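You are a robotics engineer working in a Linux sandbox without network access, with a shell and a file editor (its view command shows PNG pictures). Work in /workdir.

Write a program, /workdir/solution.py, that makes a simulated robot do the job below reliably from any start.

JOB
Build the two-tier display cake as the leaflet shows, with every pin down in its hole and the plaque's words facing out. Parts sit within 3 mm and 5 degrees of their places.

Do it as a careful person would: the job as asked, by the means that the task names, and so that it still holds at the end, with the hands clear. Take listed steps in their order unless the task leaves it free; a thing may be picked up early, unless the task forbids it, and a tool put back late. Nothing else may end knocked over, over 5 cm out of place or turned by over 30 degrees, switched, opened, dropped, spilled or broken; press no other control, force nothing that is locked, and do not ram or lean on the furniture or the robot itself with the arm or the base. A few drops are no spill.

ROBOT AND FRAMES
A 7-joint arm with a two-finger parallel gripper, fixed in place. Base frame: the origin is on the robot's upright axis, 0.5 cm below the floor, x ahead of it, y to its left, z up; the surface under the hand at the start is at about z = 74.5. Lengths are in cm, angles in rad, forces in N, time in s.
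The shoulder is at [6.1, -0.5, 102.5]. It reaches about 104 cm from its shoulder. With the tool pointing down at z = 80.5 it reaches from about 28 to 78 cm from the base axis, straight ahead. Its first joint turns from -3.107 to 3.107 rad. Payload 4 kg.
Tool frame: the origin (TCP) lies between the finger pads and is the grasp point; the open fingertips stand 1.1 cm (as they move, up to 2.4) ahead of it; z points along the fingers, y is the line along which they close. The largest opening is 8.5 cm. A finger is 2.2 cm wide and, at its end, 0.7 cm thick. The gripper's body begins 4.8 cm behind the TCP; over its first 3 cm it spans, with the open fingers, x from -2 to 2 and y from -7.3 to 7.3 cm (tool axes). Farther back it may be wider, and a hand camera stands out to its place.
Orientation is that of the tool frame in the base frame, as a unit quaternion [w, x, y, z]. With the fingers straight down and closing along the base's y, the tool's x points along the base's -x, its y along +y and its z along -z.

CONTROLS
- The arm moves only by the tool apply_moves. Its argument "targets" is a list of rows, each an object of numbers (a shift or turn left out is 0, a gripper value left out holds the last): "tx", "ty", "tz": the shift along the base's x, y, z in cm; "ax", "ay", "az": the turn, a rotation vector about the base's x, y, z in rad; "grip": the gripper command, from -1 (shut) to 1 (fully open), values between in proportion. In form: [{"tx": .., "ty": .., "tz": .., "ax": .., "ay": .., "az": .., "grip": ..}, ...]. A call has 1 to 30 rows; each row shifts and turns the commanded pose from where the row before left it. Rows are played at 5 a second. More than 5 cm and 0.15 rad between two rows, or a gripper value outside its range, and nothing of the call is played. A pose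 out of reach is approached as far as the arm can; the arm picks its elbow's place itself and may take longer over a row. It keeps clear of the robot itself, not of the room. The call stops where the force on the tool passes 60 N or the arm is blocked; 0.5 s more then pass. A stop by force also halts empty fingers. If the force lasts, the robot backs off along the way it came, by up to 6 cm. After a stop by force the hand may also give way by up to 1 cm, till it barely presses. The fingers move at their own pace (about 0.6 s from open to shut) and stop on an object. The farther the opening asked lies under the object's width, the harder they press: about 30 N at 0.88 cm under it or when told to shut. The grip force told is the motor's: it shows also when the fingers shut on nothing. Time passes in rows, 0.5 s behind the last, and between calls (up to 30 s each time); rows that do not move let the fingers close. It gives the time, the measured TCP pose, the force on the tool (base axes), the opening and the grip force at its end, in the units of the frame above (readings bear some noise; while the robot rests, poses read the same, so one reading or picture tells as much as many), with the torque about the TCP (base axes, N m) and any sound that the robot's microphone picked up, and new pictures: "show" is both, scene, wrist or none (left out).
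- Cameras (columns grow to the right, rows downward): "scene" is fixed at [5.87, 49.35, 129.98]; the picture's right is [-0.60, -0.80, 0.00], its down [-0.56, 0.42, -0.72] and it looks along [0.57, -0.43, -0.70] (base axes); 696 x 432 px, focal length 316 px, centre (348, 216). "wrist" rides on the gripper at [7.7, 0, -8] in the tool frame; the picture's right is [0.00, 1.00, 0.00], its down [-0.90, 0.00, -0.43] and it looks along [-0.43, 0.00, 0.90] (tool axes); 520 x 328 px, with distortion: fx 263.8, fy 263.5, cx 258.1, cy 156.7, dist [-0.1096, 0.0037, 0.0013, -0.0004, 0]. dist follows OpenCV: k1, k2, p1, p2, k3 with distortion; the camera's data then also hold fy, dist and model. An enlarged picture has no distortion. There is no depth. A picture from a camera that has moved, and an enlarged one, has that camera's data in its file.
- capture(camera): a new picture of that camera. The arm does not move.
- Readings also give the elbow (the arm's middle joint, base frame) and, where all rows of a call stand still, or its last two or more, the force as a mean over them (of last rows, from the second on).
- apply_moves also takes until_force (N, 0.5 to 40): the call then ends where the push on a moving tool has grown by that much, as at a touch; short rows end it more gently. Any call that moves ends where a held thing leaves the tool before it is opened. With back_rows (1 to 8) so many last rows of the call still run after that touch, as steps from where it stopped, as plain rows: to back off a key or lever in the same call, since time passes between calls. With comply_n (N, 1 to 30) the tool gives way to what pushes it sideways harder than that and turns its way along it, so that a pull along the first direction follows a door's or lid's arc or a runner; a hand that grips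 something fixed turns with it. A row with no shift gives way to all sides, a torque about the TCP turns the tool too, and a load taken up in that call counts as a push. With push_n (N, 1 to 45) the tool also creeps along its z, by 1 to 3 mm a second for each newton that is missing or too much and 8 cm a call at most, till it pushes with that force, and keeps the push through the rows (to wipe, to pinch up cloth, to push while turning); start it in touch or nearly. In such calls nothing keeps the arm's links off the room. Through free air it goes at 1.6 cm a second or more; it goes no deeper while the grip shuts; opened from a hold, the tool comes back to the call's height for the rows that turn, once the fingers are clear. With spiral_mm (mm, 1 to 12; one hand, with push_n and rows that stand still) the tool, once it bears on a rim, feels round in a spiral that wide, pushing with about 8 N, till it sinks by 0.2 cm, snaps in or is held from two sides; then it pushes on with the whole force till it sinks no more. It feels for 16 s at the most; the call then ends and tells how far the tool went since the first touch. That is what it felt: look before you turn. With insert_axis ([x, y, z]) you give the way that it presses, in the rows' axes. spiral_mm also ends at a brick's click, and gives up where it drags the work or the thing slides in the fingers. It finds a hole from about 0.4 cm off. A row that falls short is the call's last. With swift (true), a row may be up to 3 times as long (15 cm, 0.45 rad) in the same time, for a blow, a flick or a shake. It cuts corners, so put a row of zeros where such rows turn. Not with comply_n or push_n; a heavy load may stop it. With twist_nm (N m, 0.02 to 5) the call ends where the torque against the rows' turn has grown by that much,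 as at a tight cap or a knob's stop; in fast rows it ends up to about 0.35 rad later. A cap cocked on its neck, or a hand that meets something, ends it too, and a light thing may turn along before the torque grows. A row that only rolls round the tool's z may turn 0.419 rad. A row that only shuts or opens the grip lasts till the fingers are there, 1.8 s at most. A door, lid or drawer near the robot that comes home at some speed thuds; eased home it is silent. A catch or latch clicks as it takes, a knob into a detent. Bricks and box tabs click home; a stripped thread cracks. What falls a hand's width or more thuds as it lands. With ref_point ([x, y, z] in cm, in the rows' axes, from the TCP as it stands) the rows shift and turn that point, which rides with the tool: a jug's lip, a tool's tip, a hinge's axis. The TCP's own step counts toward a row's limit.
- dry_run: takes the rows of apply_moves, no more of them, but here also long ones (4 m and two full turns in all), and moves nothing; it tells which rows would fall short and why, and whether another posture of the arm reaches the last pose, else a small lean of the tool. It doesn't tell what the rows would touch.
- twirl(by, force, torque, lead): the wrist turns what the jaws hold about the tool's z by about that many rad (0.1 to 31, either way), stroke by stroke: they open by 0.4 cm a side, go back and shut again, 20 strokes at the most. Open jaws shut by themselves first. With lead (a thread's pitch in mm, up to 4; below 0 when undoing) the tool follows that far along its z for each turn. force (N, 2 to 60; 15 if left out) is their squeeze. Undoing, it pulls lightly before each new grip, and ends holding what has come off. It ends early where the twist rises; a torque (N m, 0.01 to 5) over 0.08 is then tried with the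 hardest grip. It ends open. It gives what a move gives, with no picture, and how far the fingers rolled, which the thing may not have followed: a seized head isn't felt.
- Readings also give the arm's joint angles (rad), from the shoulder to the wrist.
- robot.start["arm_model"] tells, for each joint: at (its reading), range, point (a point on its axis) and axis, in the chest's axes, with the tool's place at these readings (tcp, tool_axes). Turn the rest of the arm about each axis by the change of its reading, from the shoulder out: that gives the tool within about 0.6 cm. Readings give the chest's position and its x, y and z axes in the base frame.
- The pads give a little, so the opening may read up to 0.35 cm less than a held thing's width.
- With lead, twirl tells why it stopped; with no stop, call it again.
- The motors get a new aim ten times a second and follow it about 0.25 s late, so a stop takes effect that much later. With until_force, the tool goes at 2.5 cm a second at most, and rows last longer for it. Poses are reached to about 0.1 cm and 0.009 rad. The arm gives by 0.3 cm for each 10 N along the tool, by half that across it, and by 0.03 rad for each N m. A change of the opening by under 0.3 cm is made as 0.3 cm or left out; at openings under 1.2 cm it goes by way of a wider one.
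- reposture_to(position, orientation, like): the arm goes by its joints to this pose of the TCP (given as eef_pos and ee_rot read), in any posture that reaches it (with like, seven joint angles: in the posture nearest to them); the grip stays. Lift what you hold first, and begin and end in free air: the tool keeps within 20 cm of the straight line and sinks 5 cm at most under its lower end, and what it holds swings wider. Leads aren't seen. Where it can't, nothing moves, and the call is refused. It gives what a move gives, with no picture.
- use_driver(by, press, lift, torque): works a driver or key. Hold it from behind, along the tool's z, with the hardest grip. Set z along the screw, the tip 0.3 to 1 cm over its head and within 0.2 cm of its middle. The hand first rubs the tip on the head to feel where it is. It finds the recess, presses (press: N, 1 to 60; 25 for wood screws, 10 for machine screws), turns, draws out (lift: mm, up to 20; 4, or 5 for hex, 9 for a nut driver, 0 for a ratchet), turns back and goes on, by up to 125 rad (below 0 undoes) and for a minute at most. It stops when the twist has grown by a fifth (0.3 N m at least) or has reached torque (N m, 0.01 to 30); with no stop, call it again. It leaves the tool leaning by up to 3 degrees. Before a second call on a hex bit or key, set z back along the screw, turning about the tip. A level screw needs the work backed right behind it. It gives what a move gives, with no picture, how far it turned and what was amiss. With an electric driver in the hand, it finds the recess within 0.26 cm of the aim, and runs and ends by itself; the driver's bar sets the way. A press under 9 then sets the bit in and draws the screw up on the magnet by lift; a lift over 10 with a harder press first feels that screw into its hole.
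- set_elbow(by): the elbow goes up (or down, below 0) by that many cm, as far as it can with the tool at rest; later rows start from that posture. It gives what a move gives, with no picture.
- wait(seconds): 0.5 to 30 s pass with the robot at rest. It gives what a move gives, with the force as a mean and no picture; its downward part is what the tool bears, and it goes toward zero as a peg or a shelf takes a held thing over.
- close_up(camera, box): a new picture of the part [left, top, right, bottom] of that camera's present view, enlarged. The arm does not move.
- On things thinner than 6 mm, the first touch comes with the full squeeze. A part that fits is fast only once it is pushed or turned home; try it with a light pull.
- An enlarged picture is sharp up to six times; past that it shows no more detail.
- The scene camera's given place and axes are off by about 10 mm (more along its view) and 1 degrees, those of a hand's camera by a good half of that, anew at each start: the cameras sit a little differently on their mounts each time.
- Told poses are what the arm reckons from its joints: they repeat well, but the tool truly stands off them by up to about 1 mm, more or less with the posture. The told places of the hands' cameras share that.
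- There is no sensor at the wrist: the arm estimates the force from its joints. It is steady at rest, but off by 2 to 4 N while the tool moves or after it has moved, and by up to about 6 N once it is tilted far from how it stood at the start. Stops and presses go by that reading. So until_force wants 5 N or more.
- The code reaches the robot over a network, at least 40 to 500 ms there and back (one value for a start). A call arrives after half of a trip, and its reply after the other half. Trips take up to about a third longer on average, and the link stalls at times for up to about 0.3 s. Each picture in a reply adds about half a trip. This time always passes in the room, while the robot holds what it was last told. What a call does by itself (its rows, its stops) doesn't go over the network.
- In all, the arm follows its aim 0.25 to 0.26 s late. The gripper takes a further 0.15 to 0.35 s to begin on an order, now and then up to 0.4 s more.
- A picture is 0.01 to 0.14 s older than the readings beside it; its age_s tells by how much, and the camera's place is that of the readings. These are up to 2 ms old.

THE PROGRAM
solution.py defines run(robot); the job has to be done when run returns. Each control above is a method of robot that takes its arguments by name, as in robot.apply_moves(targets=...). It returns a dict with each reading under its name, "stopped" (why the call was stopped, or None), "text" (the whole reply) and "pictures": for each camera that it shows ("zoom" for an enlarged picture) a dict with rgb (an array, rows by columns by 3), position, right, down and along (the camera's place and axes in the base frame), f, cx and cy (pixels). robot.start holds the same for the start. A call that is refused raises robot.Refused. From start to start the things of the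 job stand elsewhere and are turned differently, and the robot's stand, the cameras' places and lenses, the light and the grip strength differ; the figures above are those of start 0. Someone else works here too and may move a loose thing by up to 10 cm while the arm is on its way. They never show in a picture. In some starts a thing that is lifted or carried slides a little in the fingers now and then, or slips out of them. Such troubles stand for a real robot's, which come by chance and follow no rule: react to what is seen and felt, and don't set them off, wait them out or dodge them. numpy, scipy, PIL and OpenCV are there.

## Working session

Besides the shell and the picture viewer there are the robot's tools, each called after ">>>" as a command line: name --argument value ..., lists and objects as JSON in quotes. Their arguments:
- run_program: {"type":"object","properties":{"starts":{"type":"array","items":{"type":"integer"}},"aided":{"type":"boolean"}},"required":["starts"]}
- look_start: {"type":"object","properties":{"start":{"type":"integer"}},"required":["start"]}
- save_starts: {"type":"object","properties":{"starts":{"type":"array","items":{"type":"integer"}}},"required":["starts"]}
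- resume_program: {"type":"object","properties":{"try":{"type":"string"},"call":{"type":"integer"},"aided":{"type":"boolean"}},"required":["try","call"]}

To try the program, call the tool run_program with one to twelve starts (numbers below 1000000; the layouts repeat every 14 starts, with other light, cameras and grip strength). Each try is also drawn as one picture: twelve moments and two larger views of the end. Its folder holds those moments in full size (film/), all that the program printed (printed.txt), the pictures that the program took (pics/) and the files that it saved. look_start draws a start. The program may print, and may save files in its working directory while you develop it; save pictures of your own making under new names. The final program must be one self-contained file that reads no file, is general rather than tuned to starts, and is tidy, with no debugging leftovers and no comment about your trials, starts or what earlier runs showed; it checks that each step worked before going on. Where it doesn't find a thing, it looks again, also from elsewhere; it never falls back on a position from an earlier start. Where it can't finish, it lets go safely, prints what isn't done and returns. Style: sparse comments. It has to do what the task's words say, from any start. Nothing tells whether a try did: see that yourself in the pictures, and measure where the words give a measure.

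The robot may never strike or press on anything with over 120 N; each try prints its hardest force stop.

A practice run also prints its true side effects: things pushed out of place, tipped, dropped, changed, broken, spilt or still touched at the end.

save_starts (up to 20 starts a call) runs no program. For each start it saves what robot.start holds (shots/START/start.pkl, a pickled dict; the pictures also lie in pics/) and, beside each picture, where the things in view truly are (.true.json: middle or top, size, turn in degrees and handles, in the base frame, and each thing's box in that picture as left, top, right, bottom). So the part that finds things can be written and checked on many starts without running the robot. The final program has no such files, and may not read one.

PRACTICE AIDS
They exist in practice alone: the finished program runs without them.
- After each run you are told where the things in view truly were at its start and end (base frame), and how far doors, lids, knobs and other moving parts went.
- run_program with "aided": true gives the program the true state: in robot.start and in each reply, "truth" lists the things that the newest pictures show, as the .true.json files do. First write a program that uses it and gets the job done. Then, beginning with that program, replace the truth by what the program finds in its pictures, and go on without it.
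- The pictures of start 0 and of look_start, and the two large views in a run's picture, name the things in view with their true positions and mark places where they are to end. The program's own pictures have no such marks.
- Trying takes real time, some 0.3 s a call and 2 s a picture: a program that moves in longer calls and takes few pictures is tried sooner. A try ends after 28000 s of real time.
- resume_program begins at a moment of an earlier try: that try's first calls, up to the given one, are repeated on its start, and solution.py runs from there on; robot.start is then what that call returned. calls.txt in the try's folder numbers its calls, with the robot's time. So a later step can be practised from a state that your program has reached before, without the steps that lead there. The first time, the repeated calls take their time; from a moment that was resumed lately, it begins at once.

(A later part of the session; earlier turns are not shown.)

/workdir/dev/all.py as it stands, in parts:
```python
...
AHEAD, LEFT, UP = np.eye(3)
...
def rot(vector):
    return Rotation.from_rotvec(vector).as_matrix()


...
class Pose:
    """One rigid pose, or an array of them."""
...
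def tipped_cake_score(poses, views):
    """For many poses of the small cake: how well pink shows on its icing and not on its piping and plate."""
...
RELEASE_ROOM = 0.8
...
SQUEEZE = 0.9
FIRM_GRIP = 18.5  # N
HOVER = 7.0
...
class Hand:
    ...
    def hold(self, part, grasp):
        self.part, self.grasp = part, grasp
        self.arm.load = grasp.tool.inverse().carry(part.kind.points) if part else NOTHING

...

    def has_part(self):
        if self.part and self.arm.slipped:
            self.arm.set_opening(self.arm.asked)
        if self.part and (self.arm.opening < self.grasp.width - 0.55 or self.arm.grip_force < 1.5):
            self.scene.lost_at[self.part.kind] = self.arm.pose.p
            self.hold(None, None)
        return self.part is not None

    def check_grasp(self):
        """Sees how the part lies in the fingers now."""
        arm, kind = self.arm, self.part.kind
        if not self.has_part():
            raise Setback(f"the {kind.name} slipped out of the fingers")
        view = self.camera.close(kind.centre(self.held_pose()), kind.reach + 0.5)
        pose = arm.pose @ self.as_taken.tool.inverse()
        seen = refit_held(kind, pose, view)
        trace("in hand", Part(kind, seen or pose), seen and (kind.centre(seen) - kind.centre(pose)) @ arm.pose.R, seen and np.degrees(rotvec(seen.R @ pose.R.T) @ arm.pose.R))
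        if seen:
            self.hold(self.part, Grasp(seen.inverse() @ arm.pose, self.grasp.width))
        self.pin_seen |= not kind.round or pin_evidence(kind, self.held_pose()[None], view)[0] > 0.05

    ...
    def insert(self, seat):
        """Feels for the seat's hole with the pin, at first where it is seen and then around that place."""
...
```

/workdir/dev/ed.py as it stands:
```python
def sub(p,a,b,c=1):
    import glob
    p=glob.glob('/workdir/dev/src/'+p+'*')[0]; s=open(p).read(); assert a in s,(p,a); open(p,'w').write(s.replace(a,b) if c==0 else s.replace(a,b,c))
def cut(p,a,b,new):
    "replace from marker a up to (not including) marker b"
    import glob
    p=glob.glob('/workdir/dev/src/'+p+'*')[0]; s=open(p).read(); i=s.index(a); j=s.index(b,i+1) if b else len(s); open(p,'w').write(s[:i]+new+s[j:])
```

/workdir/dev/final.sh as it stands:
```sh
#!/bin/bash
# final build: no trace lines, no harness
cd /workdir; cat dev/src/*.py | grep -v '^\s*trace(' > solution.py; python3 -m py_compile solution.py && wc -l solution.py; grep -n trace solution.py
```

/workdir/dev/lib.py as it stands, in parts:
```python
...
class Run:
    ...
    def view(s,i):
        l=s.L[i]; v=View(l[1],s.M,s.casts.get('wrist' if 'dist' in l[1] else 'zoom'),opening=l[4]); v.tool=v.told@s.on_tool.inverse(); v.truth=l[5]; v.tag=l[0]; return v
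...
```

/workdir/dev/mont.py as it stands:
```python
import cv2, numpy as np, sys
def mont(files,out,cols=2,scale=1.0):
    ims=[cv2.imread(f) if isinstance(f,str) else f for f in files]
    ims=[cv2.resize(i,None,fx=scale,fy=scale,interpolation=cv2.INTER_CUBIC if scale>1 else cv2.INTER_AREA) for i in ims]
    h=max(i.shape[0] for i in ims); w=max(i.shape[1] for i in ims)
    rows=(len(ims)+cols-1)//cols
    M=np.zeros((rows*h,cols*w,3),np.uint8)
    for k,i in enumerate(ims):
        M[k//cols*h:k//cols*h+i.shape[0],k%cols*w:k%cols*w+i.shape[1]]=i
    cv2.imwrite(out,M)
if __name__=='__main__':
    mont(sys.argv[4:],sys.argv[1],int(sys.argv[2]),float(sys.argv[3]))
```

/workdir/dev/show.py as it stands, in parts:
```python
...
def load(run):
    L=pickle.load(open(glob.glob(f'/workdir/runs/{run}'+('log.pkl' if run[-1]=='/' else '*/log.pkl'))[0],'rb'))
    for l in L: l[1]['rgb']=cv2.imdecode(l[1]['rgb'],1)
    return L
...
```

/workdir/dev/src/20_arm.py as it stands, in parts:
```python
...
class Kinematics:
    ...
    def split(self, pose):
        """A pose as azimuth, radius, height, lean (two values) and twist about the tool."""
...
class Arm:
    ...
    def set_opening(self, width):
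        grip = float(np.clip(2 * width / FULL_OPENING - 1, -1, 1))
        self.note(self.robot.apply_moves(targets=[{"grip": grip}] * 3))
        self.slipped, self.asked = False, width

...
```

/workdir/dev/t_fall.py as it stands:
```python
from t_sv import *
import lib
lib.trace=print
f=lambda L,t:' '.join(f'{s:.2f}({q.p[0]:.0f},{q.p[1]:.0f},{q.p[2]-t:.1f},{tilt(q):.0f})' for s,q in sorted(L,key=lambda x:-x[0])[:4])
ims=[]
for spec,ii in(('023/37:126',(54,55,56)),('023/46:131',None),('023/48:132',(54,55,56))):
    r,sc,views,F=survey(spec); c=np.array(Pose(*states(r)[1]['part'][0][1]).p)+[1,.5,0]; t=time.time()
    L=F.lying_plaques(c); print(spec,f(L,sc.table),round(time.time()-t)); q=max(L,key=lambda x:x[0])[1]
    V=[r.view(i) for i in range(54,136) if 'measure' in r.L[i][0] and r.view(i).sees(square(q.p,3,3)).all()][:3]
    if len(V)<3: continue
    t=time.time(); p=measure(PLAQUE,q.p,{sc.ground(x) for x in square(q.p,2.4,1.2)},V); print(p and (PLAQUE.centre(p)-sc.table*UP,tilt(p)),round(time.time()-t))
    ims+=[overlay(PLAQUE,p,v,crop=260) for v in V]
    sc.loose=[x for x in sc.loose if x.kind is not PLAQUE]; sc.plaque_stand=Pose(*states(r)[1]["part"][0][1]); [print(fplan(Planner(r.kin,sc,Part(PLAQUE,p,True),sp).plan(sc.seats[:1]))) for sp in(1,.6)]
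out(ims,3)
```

```bash
cd /workdir; python3 dev/t_fall.py 2>&1 | tail -12; cat > dev/t_r.py <<'E'
from lib import *
r=Run('038_start77'); v=r.view(30)
print(tipped_cake_score(Pose(np.array([67.5,41.2,79.]),rot(1.7*LEFT))[None],[v]))
E
python3 dev/t_r.py; dev/final.sh
```

```text
023/37:126 1.70(58,-22,0.9,118) 0.66(38,47,0.2,90) 0.64(59,18,8.0,90) 0.62(68,39,0.2,90) 14
fallen 0.6088205
(array([ 57.75, -23.08,   0.66]), 110.6) 3
cost 9.75 lean 21 gamma -90 skew 0 gc 1.35 room 1.3 HOP [ 59.05 -36.21  74.8 ] tilt 90.0
cost 9.57 lean 21 gamma -90 skew 0 gc 1.35 room 1.3 HOP [ 42.16 -36.59  74.8 ] tilt 90.0
023/46:131 2.66(67,15,0.7,118) 0.83(67,15,0.0,90) 0.63(50,51,7.8,90) 0.62(19,34,0.0,90) 13
023/48:132 1.89(64,19,0.5,104) 0.70(64,19,0.1,90) 0.65(20,82,0.1,90) 0.60(43,47,7.9,90) 12
fallen 0.5748546
(array([63.9 , 18.79,  0.57]), 109.3) 3
NONE
NONE
[0.]
2328 solution.py
```

>>> run_program --starts '[100,101,102,103,104,105,106]'

```text
start 100: the program ran to its end; ended at 1733 s after 730 calls; force stops 0; side effects: none; picture: runs/039_start100/film.png
truly, at the start (base frame, cm): large display cake middle [42.7, 46.9, 77.3], turned -71.0 degrees; wax strawberry middle [14.2, 47.8, 74.7], turned 175.0 degrees; green melon ball middle [21.1, 54.6, 76.1], turned -10.0 degrees; orange melon ball middle [10.2, 68.4, 74.4], turned 8.0 degrees; wax strawberry middle [7.2, 72.0, 74.6], turned 125.0 degrees; green melon ball middle [32.1, 75.4, 74.4], turned -124.0 degrees; orange melon ball middle [18.2, 75.9, 75.1], turned 123.0 degrees; wax strawberry middle [19.8, 73.3, 74.7], turned -132.0 degrees; green melon ball middle [26.9, 50.1, 74.4], turned 10.0 degrees; orange melon ball middle [37.2, 28.1, 74.4], turned -139.0 degrees; cake pillar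 middle [39.1, 7.3, 76.5], turned 86.0 degrees; cake pillar middle [72.6, 17.0, 76.5], turned 50.0 degrees; cake pillar middle [33.2, 17.6, 76.5], turned 24.0 degrees; small display cake middle [59.0, 28.1, 78.3], turned -71.0 degrees; birthday candle middle [48.7, 4.7, 77.9], turned 111.0 degrees; birthday candle middle [46.4, 23.5, 77.9], turned 111.0 degrees
truly, at the end (base frame, cm): large display cake middle [42.7, 46.9, 77.3], turned -71.0 degrees; wax strawberry middle [36.1, 44.5, 82.0], turned -75.0 degrees; green melon ball middle [39.1, 40.8, 81.7], turned 53.0 degrees; wax strawberry middle [48.1, 42.2, 82.0], turned 148.0 degrees; orange melon ball middle [36.1, 49.4, 81.7], turned 135.0 degrees; wax strawberry middle [44.0, 53.8, 82.0], turned -100.0 degrees; green melon ball middle [39.2, 53.0, 81.7], turned 59.0 degrees; orange melon ball middle [43.9, 39.8, 81.7], turned -57.0 degrees; cake pillar middle [40.0, 49.2, 82.9], turned 84.0 degrees; cake pillar middle [42.1, 43.4, 82.9], turned -31.0 degrees; small display cake middle [42.7, 46.9, 90.0], turned 49.0 degrees; birthday candle middle [46.4, 46.2, 93.3], turned 26.0 degrees; birthday candle middle [39.1, 47.6, 93.3], turned -108.0 degrees; birthday candle middle [40.3, 44.1, 93.3], turned -140.0 degrees; birthday candle middle [41.5, 50.4, 93.3], turned -49.0 degrees; birthday candle middle [44.0, 43.4, 93.3], turned -49.0 degrees
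The cake is built.

start 101: the program ran to its end; ended at 2216 s after 1170 calls; force stops 0; side effects: cake green on the floor; picture: runs/039_start101/film.png
truly, at the start (base frame, cm): large display cake middle [63.3, 17.7, 78.6], turned -87.0 degrees; wax strawberry middle [69.6, 56.8, 76.0], turned -2.0 degrees; green melon ball middle [64.4, 36.3, 76.5], turned 151.0 degrees; orange melon ball middle [65.5, 41.3, 75.8], turned -64.0 degrees; wax strawberry middle [40.2, 26.3, 76.1], turned 78.0 degrees; green melon ball middle [32.1, 49.3, 75.8], turned 152.0 degrees; orange melon ball middle [50.7, 22.5, 75.7], turned 119.0 degrees; wax strawberry middle [40.0, 4.4, 76.0], turned 54.0 degrees; green melon ball middle [28.7, 51.4, 76.0], turned -99.0 degrees; orange melon ball middle [66.9, 30.2, 76.3], turned -127.0 degrees; cake pillar middle [47.9, -0.9, 77.9], turned 17.0 degrees; cake pillar middle [45.3, -11.7, 77.9], turned 15.0 degrees; cake pillar middle [73.7, 0.8, 77.9], turned -157.0 degrees; small display cake middle [84.5, -0.2, 79.7], turned -87.0 degrees; birthday candle middle [59.9, -24.6, 79.2], turned 112.0 degrees; birthday candle middle [57.4, -5.8, 79.2], turned 112.0 degrees
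truly, at the end (base frame, cm): large display cake middle [63.3, 17.7, 78.6], turned -87.0 degrees; wax strawberry middle [67.2, 11.8, 83.4], turned -27.0 degrees; green melon ball middle [68.7, -9.6, 1.8], turned 105.0 degrees; orange melon ball middle [65.5, 41.3, 75.8], turned -64.0 degrees; wax strawberry middle [66.5, 24.0, 83.4], turned 48.0 degrees; green melon ball middle [58.1, 12.9, 83.1], turned -103.0 degrees; orange melon ball middle [50.7, 22.5, 75.7], turned 119.0 degrees; wax strawberry middle [56.2, 17.2, 83.4], turned -150.0 degrees; green melon ball middle [61.7, 24.6, 83.1], turned -71.0 degrees; orange melon ball middle [66.9, 30.2, 76.3], turned -127.0 degrees; cake pillar middle [47.9, -0.9, 77.9], turned 17.0 degrees; cake pillar middle [45.3, -11.7, 77.9], turned 15.0 degrees; small display cake middle [84.5, -0.2, 79.7], turned -87.0 degrees; birthday candle middle [59.9, -24.6, 79.2], turned 112.0 degrees; birthday candle middle [57.4, -5.8, 79.2], turned 112.0 degrees; birthday candle middle [59.1, -10.1, 79.2], turned 112.0 degrees
Stopped: no loose green melon ball is in sight.
Not in place: green melon ball, orange melon ball, orange melon ball, orange melon ball, pillar, pillar, pillar, small cake, candle, candle, candle, candle, candle, candle.

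start 102: the program ran to its end; ended at 1742 s after 791 calls; force stops 0; side effects: none; picture: runs/039_start102/film.png
truly, at the start (base frame, cm): large display cake middle [45.5, 45.9, 77.6], turned -57.0 degrees; wax strawberry middle [13.0, 73.5, 75.0], turned 128.0 degrees; green melon ball middle [35.1, 33.1, 75.5], turned -150.0 degrees; orange melon ball middle [6.1, 59.6, 75.0], turned 158.0 degrees; wax strawberry middle [20.1, 34.9, 75.1], turned 46.0 degrees; green melon ball middle [12.2, 50.4, 75.5], turned 168.0 degrees; orange melon ball middle [29.4, 87.7, 75.5], turned 82.0 degrees; wax strawberry middle [23.0, 85.6, 75.1], turned 32.0 degrees; green melon ball middle [44.7, 61.8, 74.7], turned -20.0 degrees; orange melon ball middle [39.0, 57.1, 75.5], turned 127.0 degrees; cake pillar middle [37.9, 10.1, 76.8], turned 46.0 degrees; cake pillar middle [36.2, 17.7, 76.8], turned -83.0 degrees; cake pillar middle [61.1, 1.8, 76.8], turned -175.0 degrees; small display cake middle [68.8, 27.6, 78.6], turned -34.0 degrees; birthday candle middle [50.5, 6.8, 78.2], turned 122.0 degrees; birthday candle middle [44.7, 24.9, 78.2], turned 122.0 degrees
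truly, at the end (base frame, cm): large display cake middle [45.5, 45.9, 77.6], turned -57.0 degrees; wax strawberry middle [39.6, 42.0, 82.4], turned -28.0 degrees; green melon ball middle [43.4, 39.1, 82.0], turned -129.0 degrees; orange melon ball middle [49.8, 51.5, 82.0], turned -112.0 degrees; wax strawberry middle [45.1, 52.9, 82.4], turned -87.0 degrees; green melon ball middle [40.7, 51.1, 82.0], turned -10.0 degrees; orange melon ball middle [38.5, 46.7, 82.0], turned 126.0 degrees; wax strawberry middle [51.8, 42.6, 82.4], turned 109.0 degrees; green melon ball middle [52.4, 47.5, 82.0], turned 167.0 degrees; orange melon ball middle [48.3, 39.3, 82.0], turned -73.0 degrees; cake pillar middle [45.7, 42.3, 83.2], turned -130.0 degrees; cake pillar middle [42.3, 47.5, 83.2], turned -37.0 degrees; small display cake middle [45.5, 45.9, 90.3], turned -57.0 degrees; birthday candle middle [49.2, 46.1, 93.6], turned 50.0 degrees; birthday candle middle [43.5, 49.0, 93.6], turned -70.0 degrees; birthday candle middle [47.5, 42.8, 93.6], turned -41.0 degrees
The cake is built.

start 103: the program ran to its end; ended at 1452 s after 701 calls; force stops 0; side effects: none; picture: runs/039_start103/film.png
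truly, at the start (base frame, cm): large display cake middle [40.8, 43.6, 77.2], turned -55.0 degrees; wax strawberry middle [34.8, 60.7, 74.7], turned -145.0 degrees; green melon ball middle [12.6, 50.8, 75.1], turned -95.0 degrees; orange melon ball middle [4.5, 54.9, 75.1], turned -138.0 degrees; wax strawberry middle [27.6, 73.3, 74.6], turned -150.0 degrees; green melon ball middle [-4.5, 70.1, 74.3], turned 142.0 degrees; orange melon ball middle [10.4, 78.3, 74.3], turned 66.0 degrees; wax strawberry middle [41.2, 63.9, 74.7], turned -176.0 degrees; green melon ball middle [28.6, 38.1, 75.1], turned -10.0 degrees; orange melon ball middle [16.3, 35.4, 74.3], turned 158.0 degrees; cake pillar middle [37.9, 11.2, 76.4], turned 27.0 degrees; cake pillar middle [64.4, -1.3, 76.4], turned -16.0 degrees; cake pillar middle [30.4, 24.2, 76.4], turned -16.0 degrees; small display cake middle [65.2, 34.0, 78.2], turned 49.0 degrees; birthday candle middle [51.5, 4.5, 77.8], turned 125.0 degrees; birthday candle middle [44.7, 22.2, 77.8], turned 125.0 degrees
truly, at the end (base frame, cm): large display cake middle [40.8, 43.6, 77.2], turned -55.0 degrees; wax strawberry middle [35.0, 39.5, 82.0], turned -88.0 degrees; green melon ball middle [39.0, 36.7, 81.7], turned -128.0 degrees; orange melon ball middle [43.9, 37.1, 81.7], turned 92.0 degrees; wax strawberry middle [47.3, 40.6, 82.0], turned 58.0 degrees; green melon ball middle [47.7, 45.4, 81.7], turned 118.0 degrees; orange melon ball middle [44.9, 49.4, 81.7], turned -79.0 degrees; wax strawberry middle [40.2, 50.6, 82.0], turned -83.0 degrees; green melon ball middle [35.8, 48.6, 81.7], turned 84.0 degrees; orange melon ball middle [33.7, 44.1, 81.7], turned -119.0 degrees; cake pillar middle [43.8, 45.7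, 82.8], turned -88.0 degrees; cake pillar middle [37.6, 45.1, 82.8], turned -176.0 degrees; cake pillar middle [41.2, 40.0, 82.8], turned 49.0 degrees; small display cake middle [40.9, 43.6, 89.9], turned -55.0 degrees; birthday candle middle [37.2, 43.2, 93.2], turned 55.0 degrees; birthday candle middle [38.7, 46.6, 93.2], turned 2.0 degrees
The cake is built.

start 104: the program ran to its end; ended at 1583 s after 827 calls; force stops 0; side effects: none; picture: runs/039_start104/film.png
truly, at the start (base frame, cm): large display cake middle [45.7, 52.4, 77.9], turned 125.0 degrees; wax strawberry middle [41.8, 71.2, 75.3], turned -77.0 degrees; green melon ball middle [25.6, 48.5, 75.0], turned -36.0 degrees; orange melon ball middle [14.5, 55.7, 75.8], turned -108.0 degrees; wax strawberry middle [19.7, 83.4, 75.3], turned -168.0 degrees; green melon ball middle [11.9, 55.4, 75.7], turned -179.0 degrees; orange melon ball middle [12.1, 52.9, 75.2], turned 122.0 degrees; wax strawberry middle [27.5, 84.5, 75.3], turned 5.0 degrees; green melon ball middle [5.9, 73.5, 75.8], turned 30.0 degrees; orange melon ball middle [32.2, 49.4, 75.8], turned -24.0 degrees; cake pillar middle [31.5, 28.4, 77.1], turned 171.0 degrees; cake pillar middle [28.8, 33.1, 77.1], turned 72.0 degrees; cake pillar middle [63.8, 14.8, 77.1], turned 126.0 degrees; small display cake middle [58.7, 35.2, 78.9], turned -125.0 degrees; birthday candle middle [48.9, 11.0, 78.5], turned 128.0 degrees; birthday candle middle [41.3, 28.3, 78.5], turned 128.0 degrees
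truly, at the end (base frame, cm): large display cake middle [45.8, 52.4, 77.9], turned 125.0 degrees; wax strawberry middle [39.3, 55.3, 82.6], turned -24.0 degrees; green melon ball middle [38.9, 50.5, 82.3], turned -103.0 degrees; orange melon ball middle [41.7, 46.6, 82.3], turned 67.0 degrees; wax strawberry middle [51.6, 56.5, 82.6], turned 39.0 degrees; green melon ball middle [47.6, 59.2, 82.3], turned -42.0 degrees; orange melon ball middle [52.9, 51.7, 82.3], turned 58.0 degrees; wax strawberry middle [46.4, 45.2, 82.6], turned 50.0 degrees; green melon ball middle [50.8, 47.4, 82.3], turned -141.0 degrees; orange melon ball middle [42.7, 58.8, 82.3], turned 13.0 degrees; cake pillar middle [42.9, 50.3, 83.5], turned 40.0 degrees; small display cake middle [45.8, 52.4, 90.6], turned -115.0 degrees; birthday candle middle [49.5, 52.8, 93.9], turned 75.0 degrees; birthday candle middle [42.1, 52.1, 93.9], turned 178.0 degrees; birthday candle middle [43.7, 55.4, 93.9], turned -92.0 degrees; birthday candle middle [48.0, 49.4, 93.9], turned -33.0 degrees
The cake is built.

start 105: the program ran to its end; ended at 1450 s after 721 calls; force stops 0; side effects: none; picture: runs/039_start105/film.png
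truly, at the start (base frame, cm): large display cake middle [47.2, 55.4, 78.2], turned -131.0 degrees; wax strawberry middle [22.4, 52.9, 75.7], turned -141.0 degrees; green melon ball middle [9.0, 58.4, 76.2], turned 17.0 degrees; orange melon ball middle [36.3, 45.3, 75.3], turned -35.0 degrees; wax strawberry middle [40.8, 39.5, 75.6], turned -139.0 degrees; green melon ball middle [24.5, 81.6, 76.1], turned -130.0 degrees; orange melon ball middle [19.6, 49.6, 75.3], turned -126.0 degrees; wax strawberry middle [13.4, 83.0, 75.6], turned -98.0 degrees; green melon ball middle [13.4, 72.7, 75.3], turned 105.0 degrees; orange melon ball middle [30.9, 78.9, 75.3], turned 167.0 degrees; cake pillar middle [64.4, 9.8, 77.4], turned -94.0 degrees; cake pillar middle [38.8, 29.0, 77.4], turned -80.0 degrees; cake pillar middle [71.9, 16.9, 77.4], turned 120.0 degrees; small display cake middle [67.5, 41.2, 79.2], turned -9.0 degrees; birthday candle middle [61.1, 18.6, 78.8], turned 140.0 degrees; birthday candle middle [49.9, 34.0, 78.8], turned 140.0 degrees
truly, at the end (base frame, cm): large display cake middle [47.2, 55.4, 78.2], turned -131.0 degrees; green melon ball middle [40.2, 55.5, 82.6], turned 154.0 degrees; orange melon ball middle [41.7, 50.9, 82.6], turned -102.0 degrees; wax strawberry middle [45.9, 48.5, 83.0], turned -42.0 degrees; green melon ball middle [50.6, 49.2, 82.6], turned -70.0 degrees; orange melon ball middle [46.1, 62.4, 82.6], turned -142.0 degrees; wax strawberry middle [54.0, 57.7, 83.0], turned 2.0 degrees; orange melon ball middle [53.8, 52.8, 82.6], turned -177.0 degrees; cake pillar middle [43.8, 54.3, 83.8], turned -166.0 degrees; small display cake middle [47.2, 55.5, 90.9], turned -11.0 degrees; birthday candle middle [46.1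, 59.0, 94.2], turned -111.0 degrees; birthday candle middle [48.4, 52.0, 94.2], turned -36.0 degrees; birthday candle middle [43.6, 56.2, 94.2], turned -142.0 degrees; birthday candle middle [50.8, 54.8, 94.2], turned -127.0 degrees; birthday candle middle [49.7, 58.3, 94.2], turned -172.0 degrees; plaque stand middle [73.2, 25.2, 75.4], turned -44.0 degrees
The cake is built.

start 106: the program ran to its end; ended at 1839 s after 900 calls; force stops 0; side effects: none; picture: runs/039_start106/film.png
truly, at the start (base frame, cm): large display cake middle [47.6, 39.8, 77.1], turned -38.0 degrees; wax strawberry middle [11.4, 64.6, 74.5], turned 74.0 degrees; green melon ball middle [39.7, 67.8, 74.2], turned -25.0 degrees; orange melon ball middle [21.8, 39.6, 74.2], turned -140.0 degrees; wax strawberry middle [29.1, 68.6, 74.5], turned 80.0 degrees; green melon ball middle [22.8, 75.4, 74.2], turned 114.0 degrees; orange melon ball middle [9.3, 62.0, 74.9], turned -75.0 degrees; wax strawberry middle [25.4, 28.6, 74.5], turned -121.0 degrees; green melon ball middle [43.3, 25.4, 74.9], turned -65.0 degrees; orange melon ball middle [7.4, 48.7, 74.2], turned -78.0 degrees; cake pillar middle [58.9, 20.3, 76.3], turned -143.0 degrees; cake pillar middle [41.2, 15.0, 76.3], turned -94.0 degrees; cake pillar middle [54.3, 23.8, 76.3], turned 179.0 degrees; small display cake middle [71.5, 30.6, 78.1], turned -28.0 degrees; birthday candle middle [64.3, 0.0, 77.7], turned 138.0 degrees; birthday candle middle [53.8, 15.8, 77.7], turned 138.0 degrees
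truly, at the end (base frame, cm): large display cake middle [47.6, 39.8, 77.1], turned -38.0 degrees; wax strawberry middle [54.7, 38.9, 81.8], turned 107.0 degrees; green melon ball middle [47.9, 32.7, 81.5], turned -88.0 degrees; orange melon ball middle [40.7, 38.3, 81.5], turned -39.0 degrees; wax strawberry middle [44.9, 46.4, 81.8], turned 51.0 degrees; green melon ball middle [53.6, 43.7, 81.5], turned 149.0 degrees; orange melon ball middle [52.4, 34.6, 81.5], turned 20.0 degrees; wax strawberry middle [43.3, 34.2, 81.8], turned -142.0 degrees; green melon ball middle [41.4, 43.1, 81.5], turned 144.0 degrees; orange melon ball middle [49.8, 46.6, 81.5], turned 61.0 degrees; cake pillar middle [49.0, 36.6, 82.7], turned -164.0 degrees; cake pillar middle [49.9, 42.7, 82.7], turned 52.0 degrees; small display cake middle [47.6, 39.9, 89.8], turned -38.0 degrees; birthday candle middle [48.1, 43.6, 93.1], turned 174.0 degrees; birthday candle middle [44.8, 42.2, 93.1], turned 160.0 degrees; birthday candle middle [50.6, 37.7, 93.1], turned 160.0 degrees
The cake is built.
```

```bash
cd /workdir; cp solution.py dev/final_039.py; ls runs/039_start101/pics | grep png | awk -F'[_.]' '{printf "%s%s ",$1+0,substr($2,1,1)}' | cut -c1-900; echo; awk '{printf "%s", substr($4,1,2)=="ap"?".":($4=="capture"?"W":($4=="close_up"?"z":"R")); if($1%50==0) printf " %d\n",$1}' runs/039_start101/calls.txt | head -9
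```

```text
0s 0w 5w 8w 10w 12w 15w 17w 19w 22w 24w 26w 29w 31w 33w 36w 38w 41w 43w 46w 49w 51w 54w 56w 57z 60z 62z 65z 67z 70z 72z 77z 82z 85w 86z 93z 96z 98z 1001w 1003w 1005w 1007w 1009w 1011w 1013w 1016w 1018w 1020w 1022w 1024w 1027w 1029w 102z 1031w 1033w 1035w 1037w 1039w 1041w 1043w 1045w 1047w 1049w 1051w 1053w 1055w 1057w 1059w 1062w 1064w 1066w 1068w 1070w 1072w 1074w 1076w 1078w 107z 1080w 1083w 1085w 1087w 1089w 1091w 1093w 1095w 1097w 1099w 1101w 1103w 1105w 1108w 1110w 1112w 1114w 1116w 1118w 111z 1120w 1122w 1124w 1126w 1128w 1130w 1132w 1134w 1136w 1138w 1140w 1142w 1145w 1147w 1149w 1151w 1154w 1156w 1158w 1160w 1162w 1164w 1166w 1168w 1170w 1172w 1174w 1176w 1178w 1180w 1182w 1184w 1186w 1188w 1190w 1192w 1194w 1196w 1199w 1201w 1203w 1205w 1208w 120z 1210w 1212w 1214w 1216w 1218w 1220w 1222w 1224w 1226w 1228w 122z 1230w 1232w 1234w 124z 130z 135z 138w 140z 147z 149z 151z 153z 158z

.R.W.W.W.W.W.W.W.W.W.W.W.W.W.W.W.W.W.W.W.W.W.Wz.z. 50
z.z.z.z.z...z...z.Wz.....z.z.z..z...z...z......z.z 100
.z....z...z..Wz.....z.z.z.z...z...z......z.z.z...z 150
...z.Wz.....z.z.z.z...z...z......z.z.z....z...z... 200
....z.z.z...z...z..Wz.....z..zR..z.z...z...z..Wz.. 250
...z..z..z.z...z...z.Wz.....z.z.z.z...z...z....... 300
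z.z.z...z...R.W.W.WR.W..W.W.W.W.W.W.W.W.W.W.W.W.W. 350
W.W.W.W.W.W.W.W.W..W.W.W.W.W.W.W.W.W.W.W.W.W.W.W.W 400
.W.W.W.W.W.W..W.W.W.W.W.W.W.W.W.W.W.W.W.W.W.W.W.W. 450
```

```bash
cd /workdir; python3 - <<'E'
import glob,json,cv2,sys
sys.path.insert(0,'dev')
from mont import mont
fs=sorted(glob.glob('runs/039_start101/pics/*.png'),key=lambda f:int(f.split('/')[-1].split('_')[0]))
i=max(k for k,f in enumerate(fs) if 'zoom' in f and int(f.split('/')[-1].split('_')[0])<420)
sel=fs[i-5:i+1]
for f in sel: j=json.load(open(f[:-3]+'json')); print(f[-14:],j['position'],j['along'])
mont([cv2.imread(f) for f in sel],'/workdir/dev/a.png',3,.7)
E
sed -n 305,314p runs/039_start101/calls.txt
```

```text
s/331_zoom.png [71.11, 35.95, 89.56] [-0.2611, 0.0104, -0.9653]
s/335_zoom.png [71.33, 35.97, 91.07] [-0.269, 0.0122, -0.9631]
s/343_zoom.png [30.73, 53.63, 94.97] [0.3965, -0.1524, -0.9053]
s/345_zoom.png [44.36, 57.17, 93.99] [-0.0565, -0.2931, -0.9544]
s/348_zoom.png [41.44, 44.42, 94.71] [-0.2128, 0.2567, -0.9427]
s/352_zoom.png [33.44, 53.28, 90.46] [0.4969, -0.2551, -0.8295]
305 661.3 s close_up
306 663.9 s apply_moves
307 670.7 s apply_moves
308 672.8 s apply_moves
309 672.9 s close_up
310 675.3 s apply_moves
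311 677.7 s apply_moves
312 679.5 s apply_moves
313 682.4 s set_elbow
314 687.5 s apply_moves
```

View /workdir/dev/a.png

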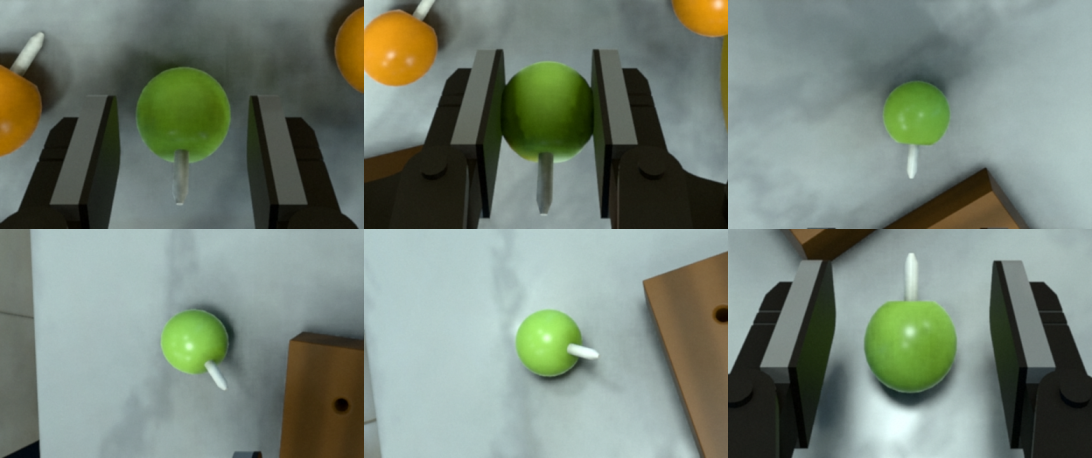

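```bash
cd /workdir; cat > solution.py <<'E'
def run(robot):
    print(robot.start['text'][:700])
    for k in range(3):
        r=robot.capture(camera='wrist' if k!=1 else 'scene')
        print(r.get('t'),[(t['centre'],t.get('tilt')) for t in r.get('truth',[]) if 'green' in t['name']])
E
```

```text
(no output)
```

>>> resume_program --try "039_start101" --call 312 --aided true

```text
start 101: the program ran to its end; ended at 680 s after 3 calls; force stops 0; side effects: cake green is still touched; picture: runs/040_start101/film.png
truly, at the start (base frame, cm): large display cake middle [63.3, 17.7, 78.6], turned -87.0 degrees; wax strawberry middle [69.6, 56.8, 76.0], turned -2.0 degrees; green melon ball middle [64.4, 36.3, 76.5], turned 151.0 degrees; orange melon ball middle [65.5, 41.3, 75.8], turned -64.0 degrees; wax strawberry middle [40.2, 26.3, 76.1], turned 78.0 degrees; green melon ball middle [32.1, 49.3, 75.8], turned 152.0 degrees; orange melon ball middle [50.7, 22.5, 75.7], turned 119.0 degrees; wax strawberry middle [40.0, 4.4, 76.0], turned 54.0 degrees; green melon ball middle [28.7, 51.4, 76.0], turned -99.0 degrees; orange melon ball middle [66.9, 30.2, 76.3], turned -127.0 degrees; cake pillar middle [47.9, -0.9, 77.9], turned 17.0 degrees; cake pillar middle [45.3, -11.7, 77.9], turned 15.0 degrees; cake pillar middle [73.7, 0.8, 77.9], turned -157.0 degrees; small display cake middle [84.5, -0.2, 79.7], turned -87.0 degrees; birthday candle middle [59.9, -24.6, 79.2], turned 112.0 degrees; birthday candle middle [57.4, -5.8, 79.2], turned 112.0 degrees
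truly, at the end (base frame, cm): large display cake middle [63.3, 17.7, 78.6], turned -87.0 degrees; wax strawberry middle [67.2, 11.8, 83.4], turned -27.0 degrees; green melon ball middle [37.7, 51.0, 80.3], turned -78.0 degrees; orange melon ball middle [65.5, 41.3, 75.8], turned -64.0 degrees; wax strawberry middle [66.5, 24.0, 83.4], turned 48.0 degrees; green melon ball middle [58.1, 12.9, 83.1], turned -103.0 degrees; orange melon ball middle [50.7, 22.5, 75.7], turned 119.0 degrees; wax strawberry middle [56.2, 17.2, 83.4], turned -150.0 degrees; green melon ball middle [61.7, 24.6, 83.1], turned -71.0 degrees; orange melon ball middle [66.9, 30.2, 76.3], turned -127.0 degrees; cake pillar middle [47.9, -0.9, 77.9], turned 17.0 degrees; cake pillar middle [45.3, -11.7, 77.9], turned 15.0 degrees; cake pillar middle [73.7, 0.8, 77.9], turned -157.0 degrees; small display cake middle [84.5, -0.2, 79.7], turned -87.0 degrees; birthday candle middle [59.9, -24.6, 79.2], turned 112.0 degrees; birthday candle middle [57.4, -5.8, 79.2], turned 112.0 degrees
t: 679.5
eef_pos: [35.98, 51.92, 81.18]
ee_rot: [0.119, 0.844, -0.206, 0.481]
ft_force: [2.6, 0.8, -1.4]
moment: [-0.04, -0.01, -0.2]
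gripper_width: 2.64
grasp_force: 0.1
joint angles: [1.873, 1.463, 1.161, 1.021, -0.169, 1.286, -1.735]
elbow: [-5.58, 40.3, 106.41]
joints allow a turn about the tool's z of: [0.349, -5.411]
chest position: [0.01, -0.01, 102.5]
chest axes: [[1.0, 0.0, 0.0], [0.0, 1.0, 0.0], [0.0, 0.0, 1.0]]
None [([37.7, 51.0, 80.3], 111), ([58.1, 12.9, 83.1], 0), ([61.7, 24.6, 83.1], 0)]
None [([37.7, 51.0, 80.3], 111), ([58.1, 12.9, 83.1], 0), ([61.7, 24.6, 83.1], 0)]
None [([37.7, 51.0, 80.3], 111), ([58.1, 12.9, 83.1], 0), ([61.7, 24.6, 83.1], 0)]
```

```bash
cd /workdir; cat > solution.py <<'E'
def run(robot):
    def p(tag,r): print(tag,r['t'],r['gripper_width'],r['grasp_force'],r.get('stopped'),[(t['centre'],t.get('tilt')) for t in robot.capture(camera='wrist').get('truth',[]) if 'green' in t['name']][:1])
    for k in range(4): p('wait',robot.wait(seconds=0.5))
    for k in range(2): p('grip',robot.apply_moves(targets=[{'grip':2*1.8/8.5-1}]*3))
E
grep -h "left the tool" runs/03[68]*/out.txt runs/030*/out.txt | cut -c1-220 | head -3; grep -h -B3 "slipped out" runs/0{24,29,30,36,38}*/out.txt | grep -c "left the tool";  grep -h "slipped out" runs/0{24,29,30,36,38}*/out.txt | wc -l
```

```text
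[199 p71 t411] STOP stopped in row 2: the held thing left the tool; the commanded pose is now the measured one [49.63, 31.4, 81.25] F[ 0.3  2.8 -0.5]
[200 p71 t412] SETBACK the arm stopped on its way (stopped in row 2: the held thing left the tool; the commanded pose is now the measured one)
[371 p132 t771] STOP stopped in row 1: the held thing left the tool; the commanded pose is now the measured one [50.86, 33.37, 81.32] F[-2.3  2.9 -0.2]
1
3
```

>>> resume_program --try "039_start101" --call 312 --aided true

```text
start 101: the program ran to its end; ended at 688 s after 12 calls; force stops 0; side effects: cake green is still touched; picture: runs/041_start101/film.png
truly, at the start (base frame, cm): large display cake middle [63.3, 17.7, 78.6], turned -87.0 degrees; wax strawberry middle [69.6, 56.8, 76.0], turned -2.0 degrees; green melon ball middle [64.4, 36.3, 76.5], turned 151.0 degrees; orange melon ball middle [65.5, 41.3, 75.8], turned -64.0 degrees; wax strawberry middle [40.2, 26.3, 76.1], turned 78.0 degrees; green melon ball middle [32.1, 49.3, 75.8], turned 152.0 degrees; orange melon ball middle [50.7, 22.5, 75.7], turned 119.0 degrees; wax strawberry middle [40.0, 4.4, 76.0], turned 54.0 degrees; green melon ball middle [28.7, 51.4, 76.0], turned -99.0 degrees; orange melon ball middle [66.9, 30.2, 76.3], turned -127.0 degrees; cake pillar middle [47.9, -0.9, 77.9], turned 17.0 degrees; cake pillar middle [45.3, -11.7, 77.9], turned 15.0 degrees; cake pillar middle [73.7, 0.8, 77.9], turned -157.0 degrees; small display cake middle [84.5, -0.2, 79.7], turned -87.0 degrees; birthday candle middle [59.9, -24.6, 79.2], turned 112.0 degrees; birthday candle middle [57.4, -5.8, 79.2], turned 112.0 degrees
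truly, at the end (base frame, cm): large display cake middle [63.3, 17.7, 78.6], turned -87.0 degrees; wax strawberry middle [67.2, 11.8, 83.4], turned -27.0 degrees; green melon ball middle [37.7, 51.0, 80.4], turned -67.0 degrees; orange melon ball middle [65.5, 41.3, 75.8], turned -64.0 degrees; wax strawberry middle [66.5, 24.0, 83.4], turned 48.0 degrees; green melon ball middle [58.1, 12.9, 83.1], turned -103.0 degrees; orange melon ball middle [50.7, 22.5, 75.7], turned 119.0 degrees; wax strawberry middle [56.2, 17.2, 83.4], turned -150.0 degrees; green melon ball middle [61.7, 24.6, 83.1], turned -71.0 degrees; orange melon ball middle [66.9, 30.2, 76.3], turned -127.0 degrees; cake pillar middle [47.9, -0.9, 77.9], turned 17.0 degrees; cake pillar middle [45.3, -11.7, 77.9], turned 15.0 degrees; cake pillar middle [73.7, 0.8, 77.9], turned -157.0 degrees; small display cake middle [84.5, -0.2, 79.7], turned -87.0 degrees; birthday candle middle [59.9, -24.6, 79.2], turned 112.0 degrees; birthday candle middle [57.4, -5.8, 79.2], turned 112.0 degrees
wait 680.7 2.56 25.7 None [([37.7, 51.0, 80.4], 111)]
wait 682.2 2.56 25.4 None [([37.7, 51.0, 80.4], 111)]
wait 683.6 2.56 25.5 None [([37.7, 51.0, 80.4], 111)]
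wait 685.1 2.56 25.2 None [([37.7, 51.0, 80.4], 111)]
grip 686.6 2.56 25.5 None [([37.7, 51.0, 80.4], 111)]
grip 688.1 2.56 25.3 None [([37.7, 51.0, 80.4], 111)]
```

```bash
cd /workdir/dev; python3 - <<'E'
from ed import *
cut('90_','    def has_part(self):','    def check_grasp','''    def has_part(self):
        """Whether the part is still held; fingers that have gone slack are shut again first."""
        arm = self.arm
        for _ in range(3):
            if self.part and (arm.slipped or arm.grip_force < SLACK_GRIP):
                arm.set_opening(arm.asked)
        if self.part and (arm.opening < self.grasp.width - 0.55 or arm.grip_force < 1.5):
            self.scene.lost_at[self.part.kind] = arm.pose.p
            arm.set_opening(self.grasp.width + RELEASE_ROOM)
            self.hold(None, None)
        return self.part is not None

''')
sub('90_',"FIRM_GRIP = 18.5  # N","SLACK_GRIP, FIRM_GRIP = 8.0, 18.5  # N")
E
cd ..; grep -h -B4 "slipped out" runs/0{24,29,30,36,38}*/out.txt | cut -c1-170; grep -h gripped runs/03[068]*/out.txt | awk '{print int($7/3)*3}' | sort -n | uniq -c
```

```text
[333 p111 t713] measured orange melon ball [29.04 44.44 76.06] tilt 62.5 <true [ 0.12  0.05 -0.11] tilt 61> 3
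[333 p111 t713] plan cost 0.85 lean 32 gamma 30 skew 0 gc 0.35 room 1.3 seat [-6.67 -2.43  0.  ]
[338 p112 t727] last look [-0.06 -0.02 -0.02]
[340 p112 t732] gripped 2.55 2.7 23.9 [ 0.05 -0.02 -0.  ]
[341 p112 t734] SETBACK a orange melon ball slipped out of the fingers
--
[367 p131 t763] gripped 2.6 2.7 23.2 [ 0.04 -0.04 -0.05]
[369 p132 t766] in hand green melon ball [76.24 31.16 79.42] tilt 61.1 <true [-0.03 -0.19  0.04] tilt 61> [ 0.1   0.01 -0.01] [-0.08 -0.06  0.58]
[371 p132 t771] STOP stopped in row 1: the held thing left the tool; the commanded pose is now the measured one [50.86, 33.37, 81.32] F[-2.3  2.9 -0.2]
[371 p132 t771] felt [0.1  0.18 3.9 ] True F[-2.3  2.9 -0.2]
[373 p132 t774] SETBACK a green melon ball slipped out of the fingers
--
[418 p139 t934] measured orange melon ball [ 9.74 61.95 74.28] tilt 144.8 <true [-0.12  0.07  0.17] tilt 143> 3
[418 p139 t934] plan cost 6.39 lean 33 gamma -112 skew 0 gc 0.33 room 1.3 HOP [-1.41 57.69 74.3 ] tilt 85.0
[422 p140 t950] last look [-0.08  0.04  0.07]
[424 p140 t955] gripped 2.56 2.7 30.0 [-0.13 -0.04 -0.02]
[425 p140 t957] SETBACK a orange melon ball slipped out of the fingers
      1 0
     16 15
     48 18
    110 21
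    111 24
    129 27
     68 30
     49 33
     18 36
     67 39
     17 42
```

```bash
cd /workdir; dev/final.sh; python3 dev/lint.py
```

```text
2332 solution.py
unused def run
unused def __matmul__
```

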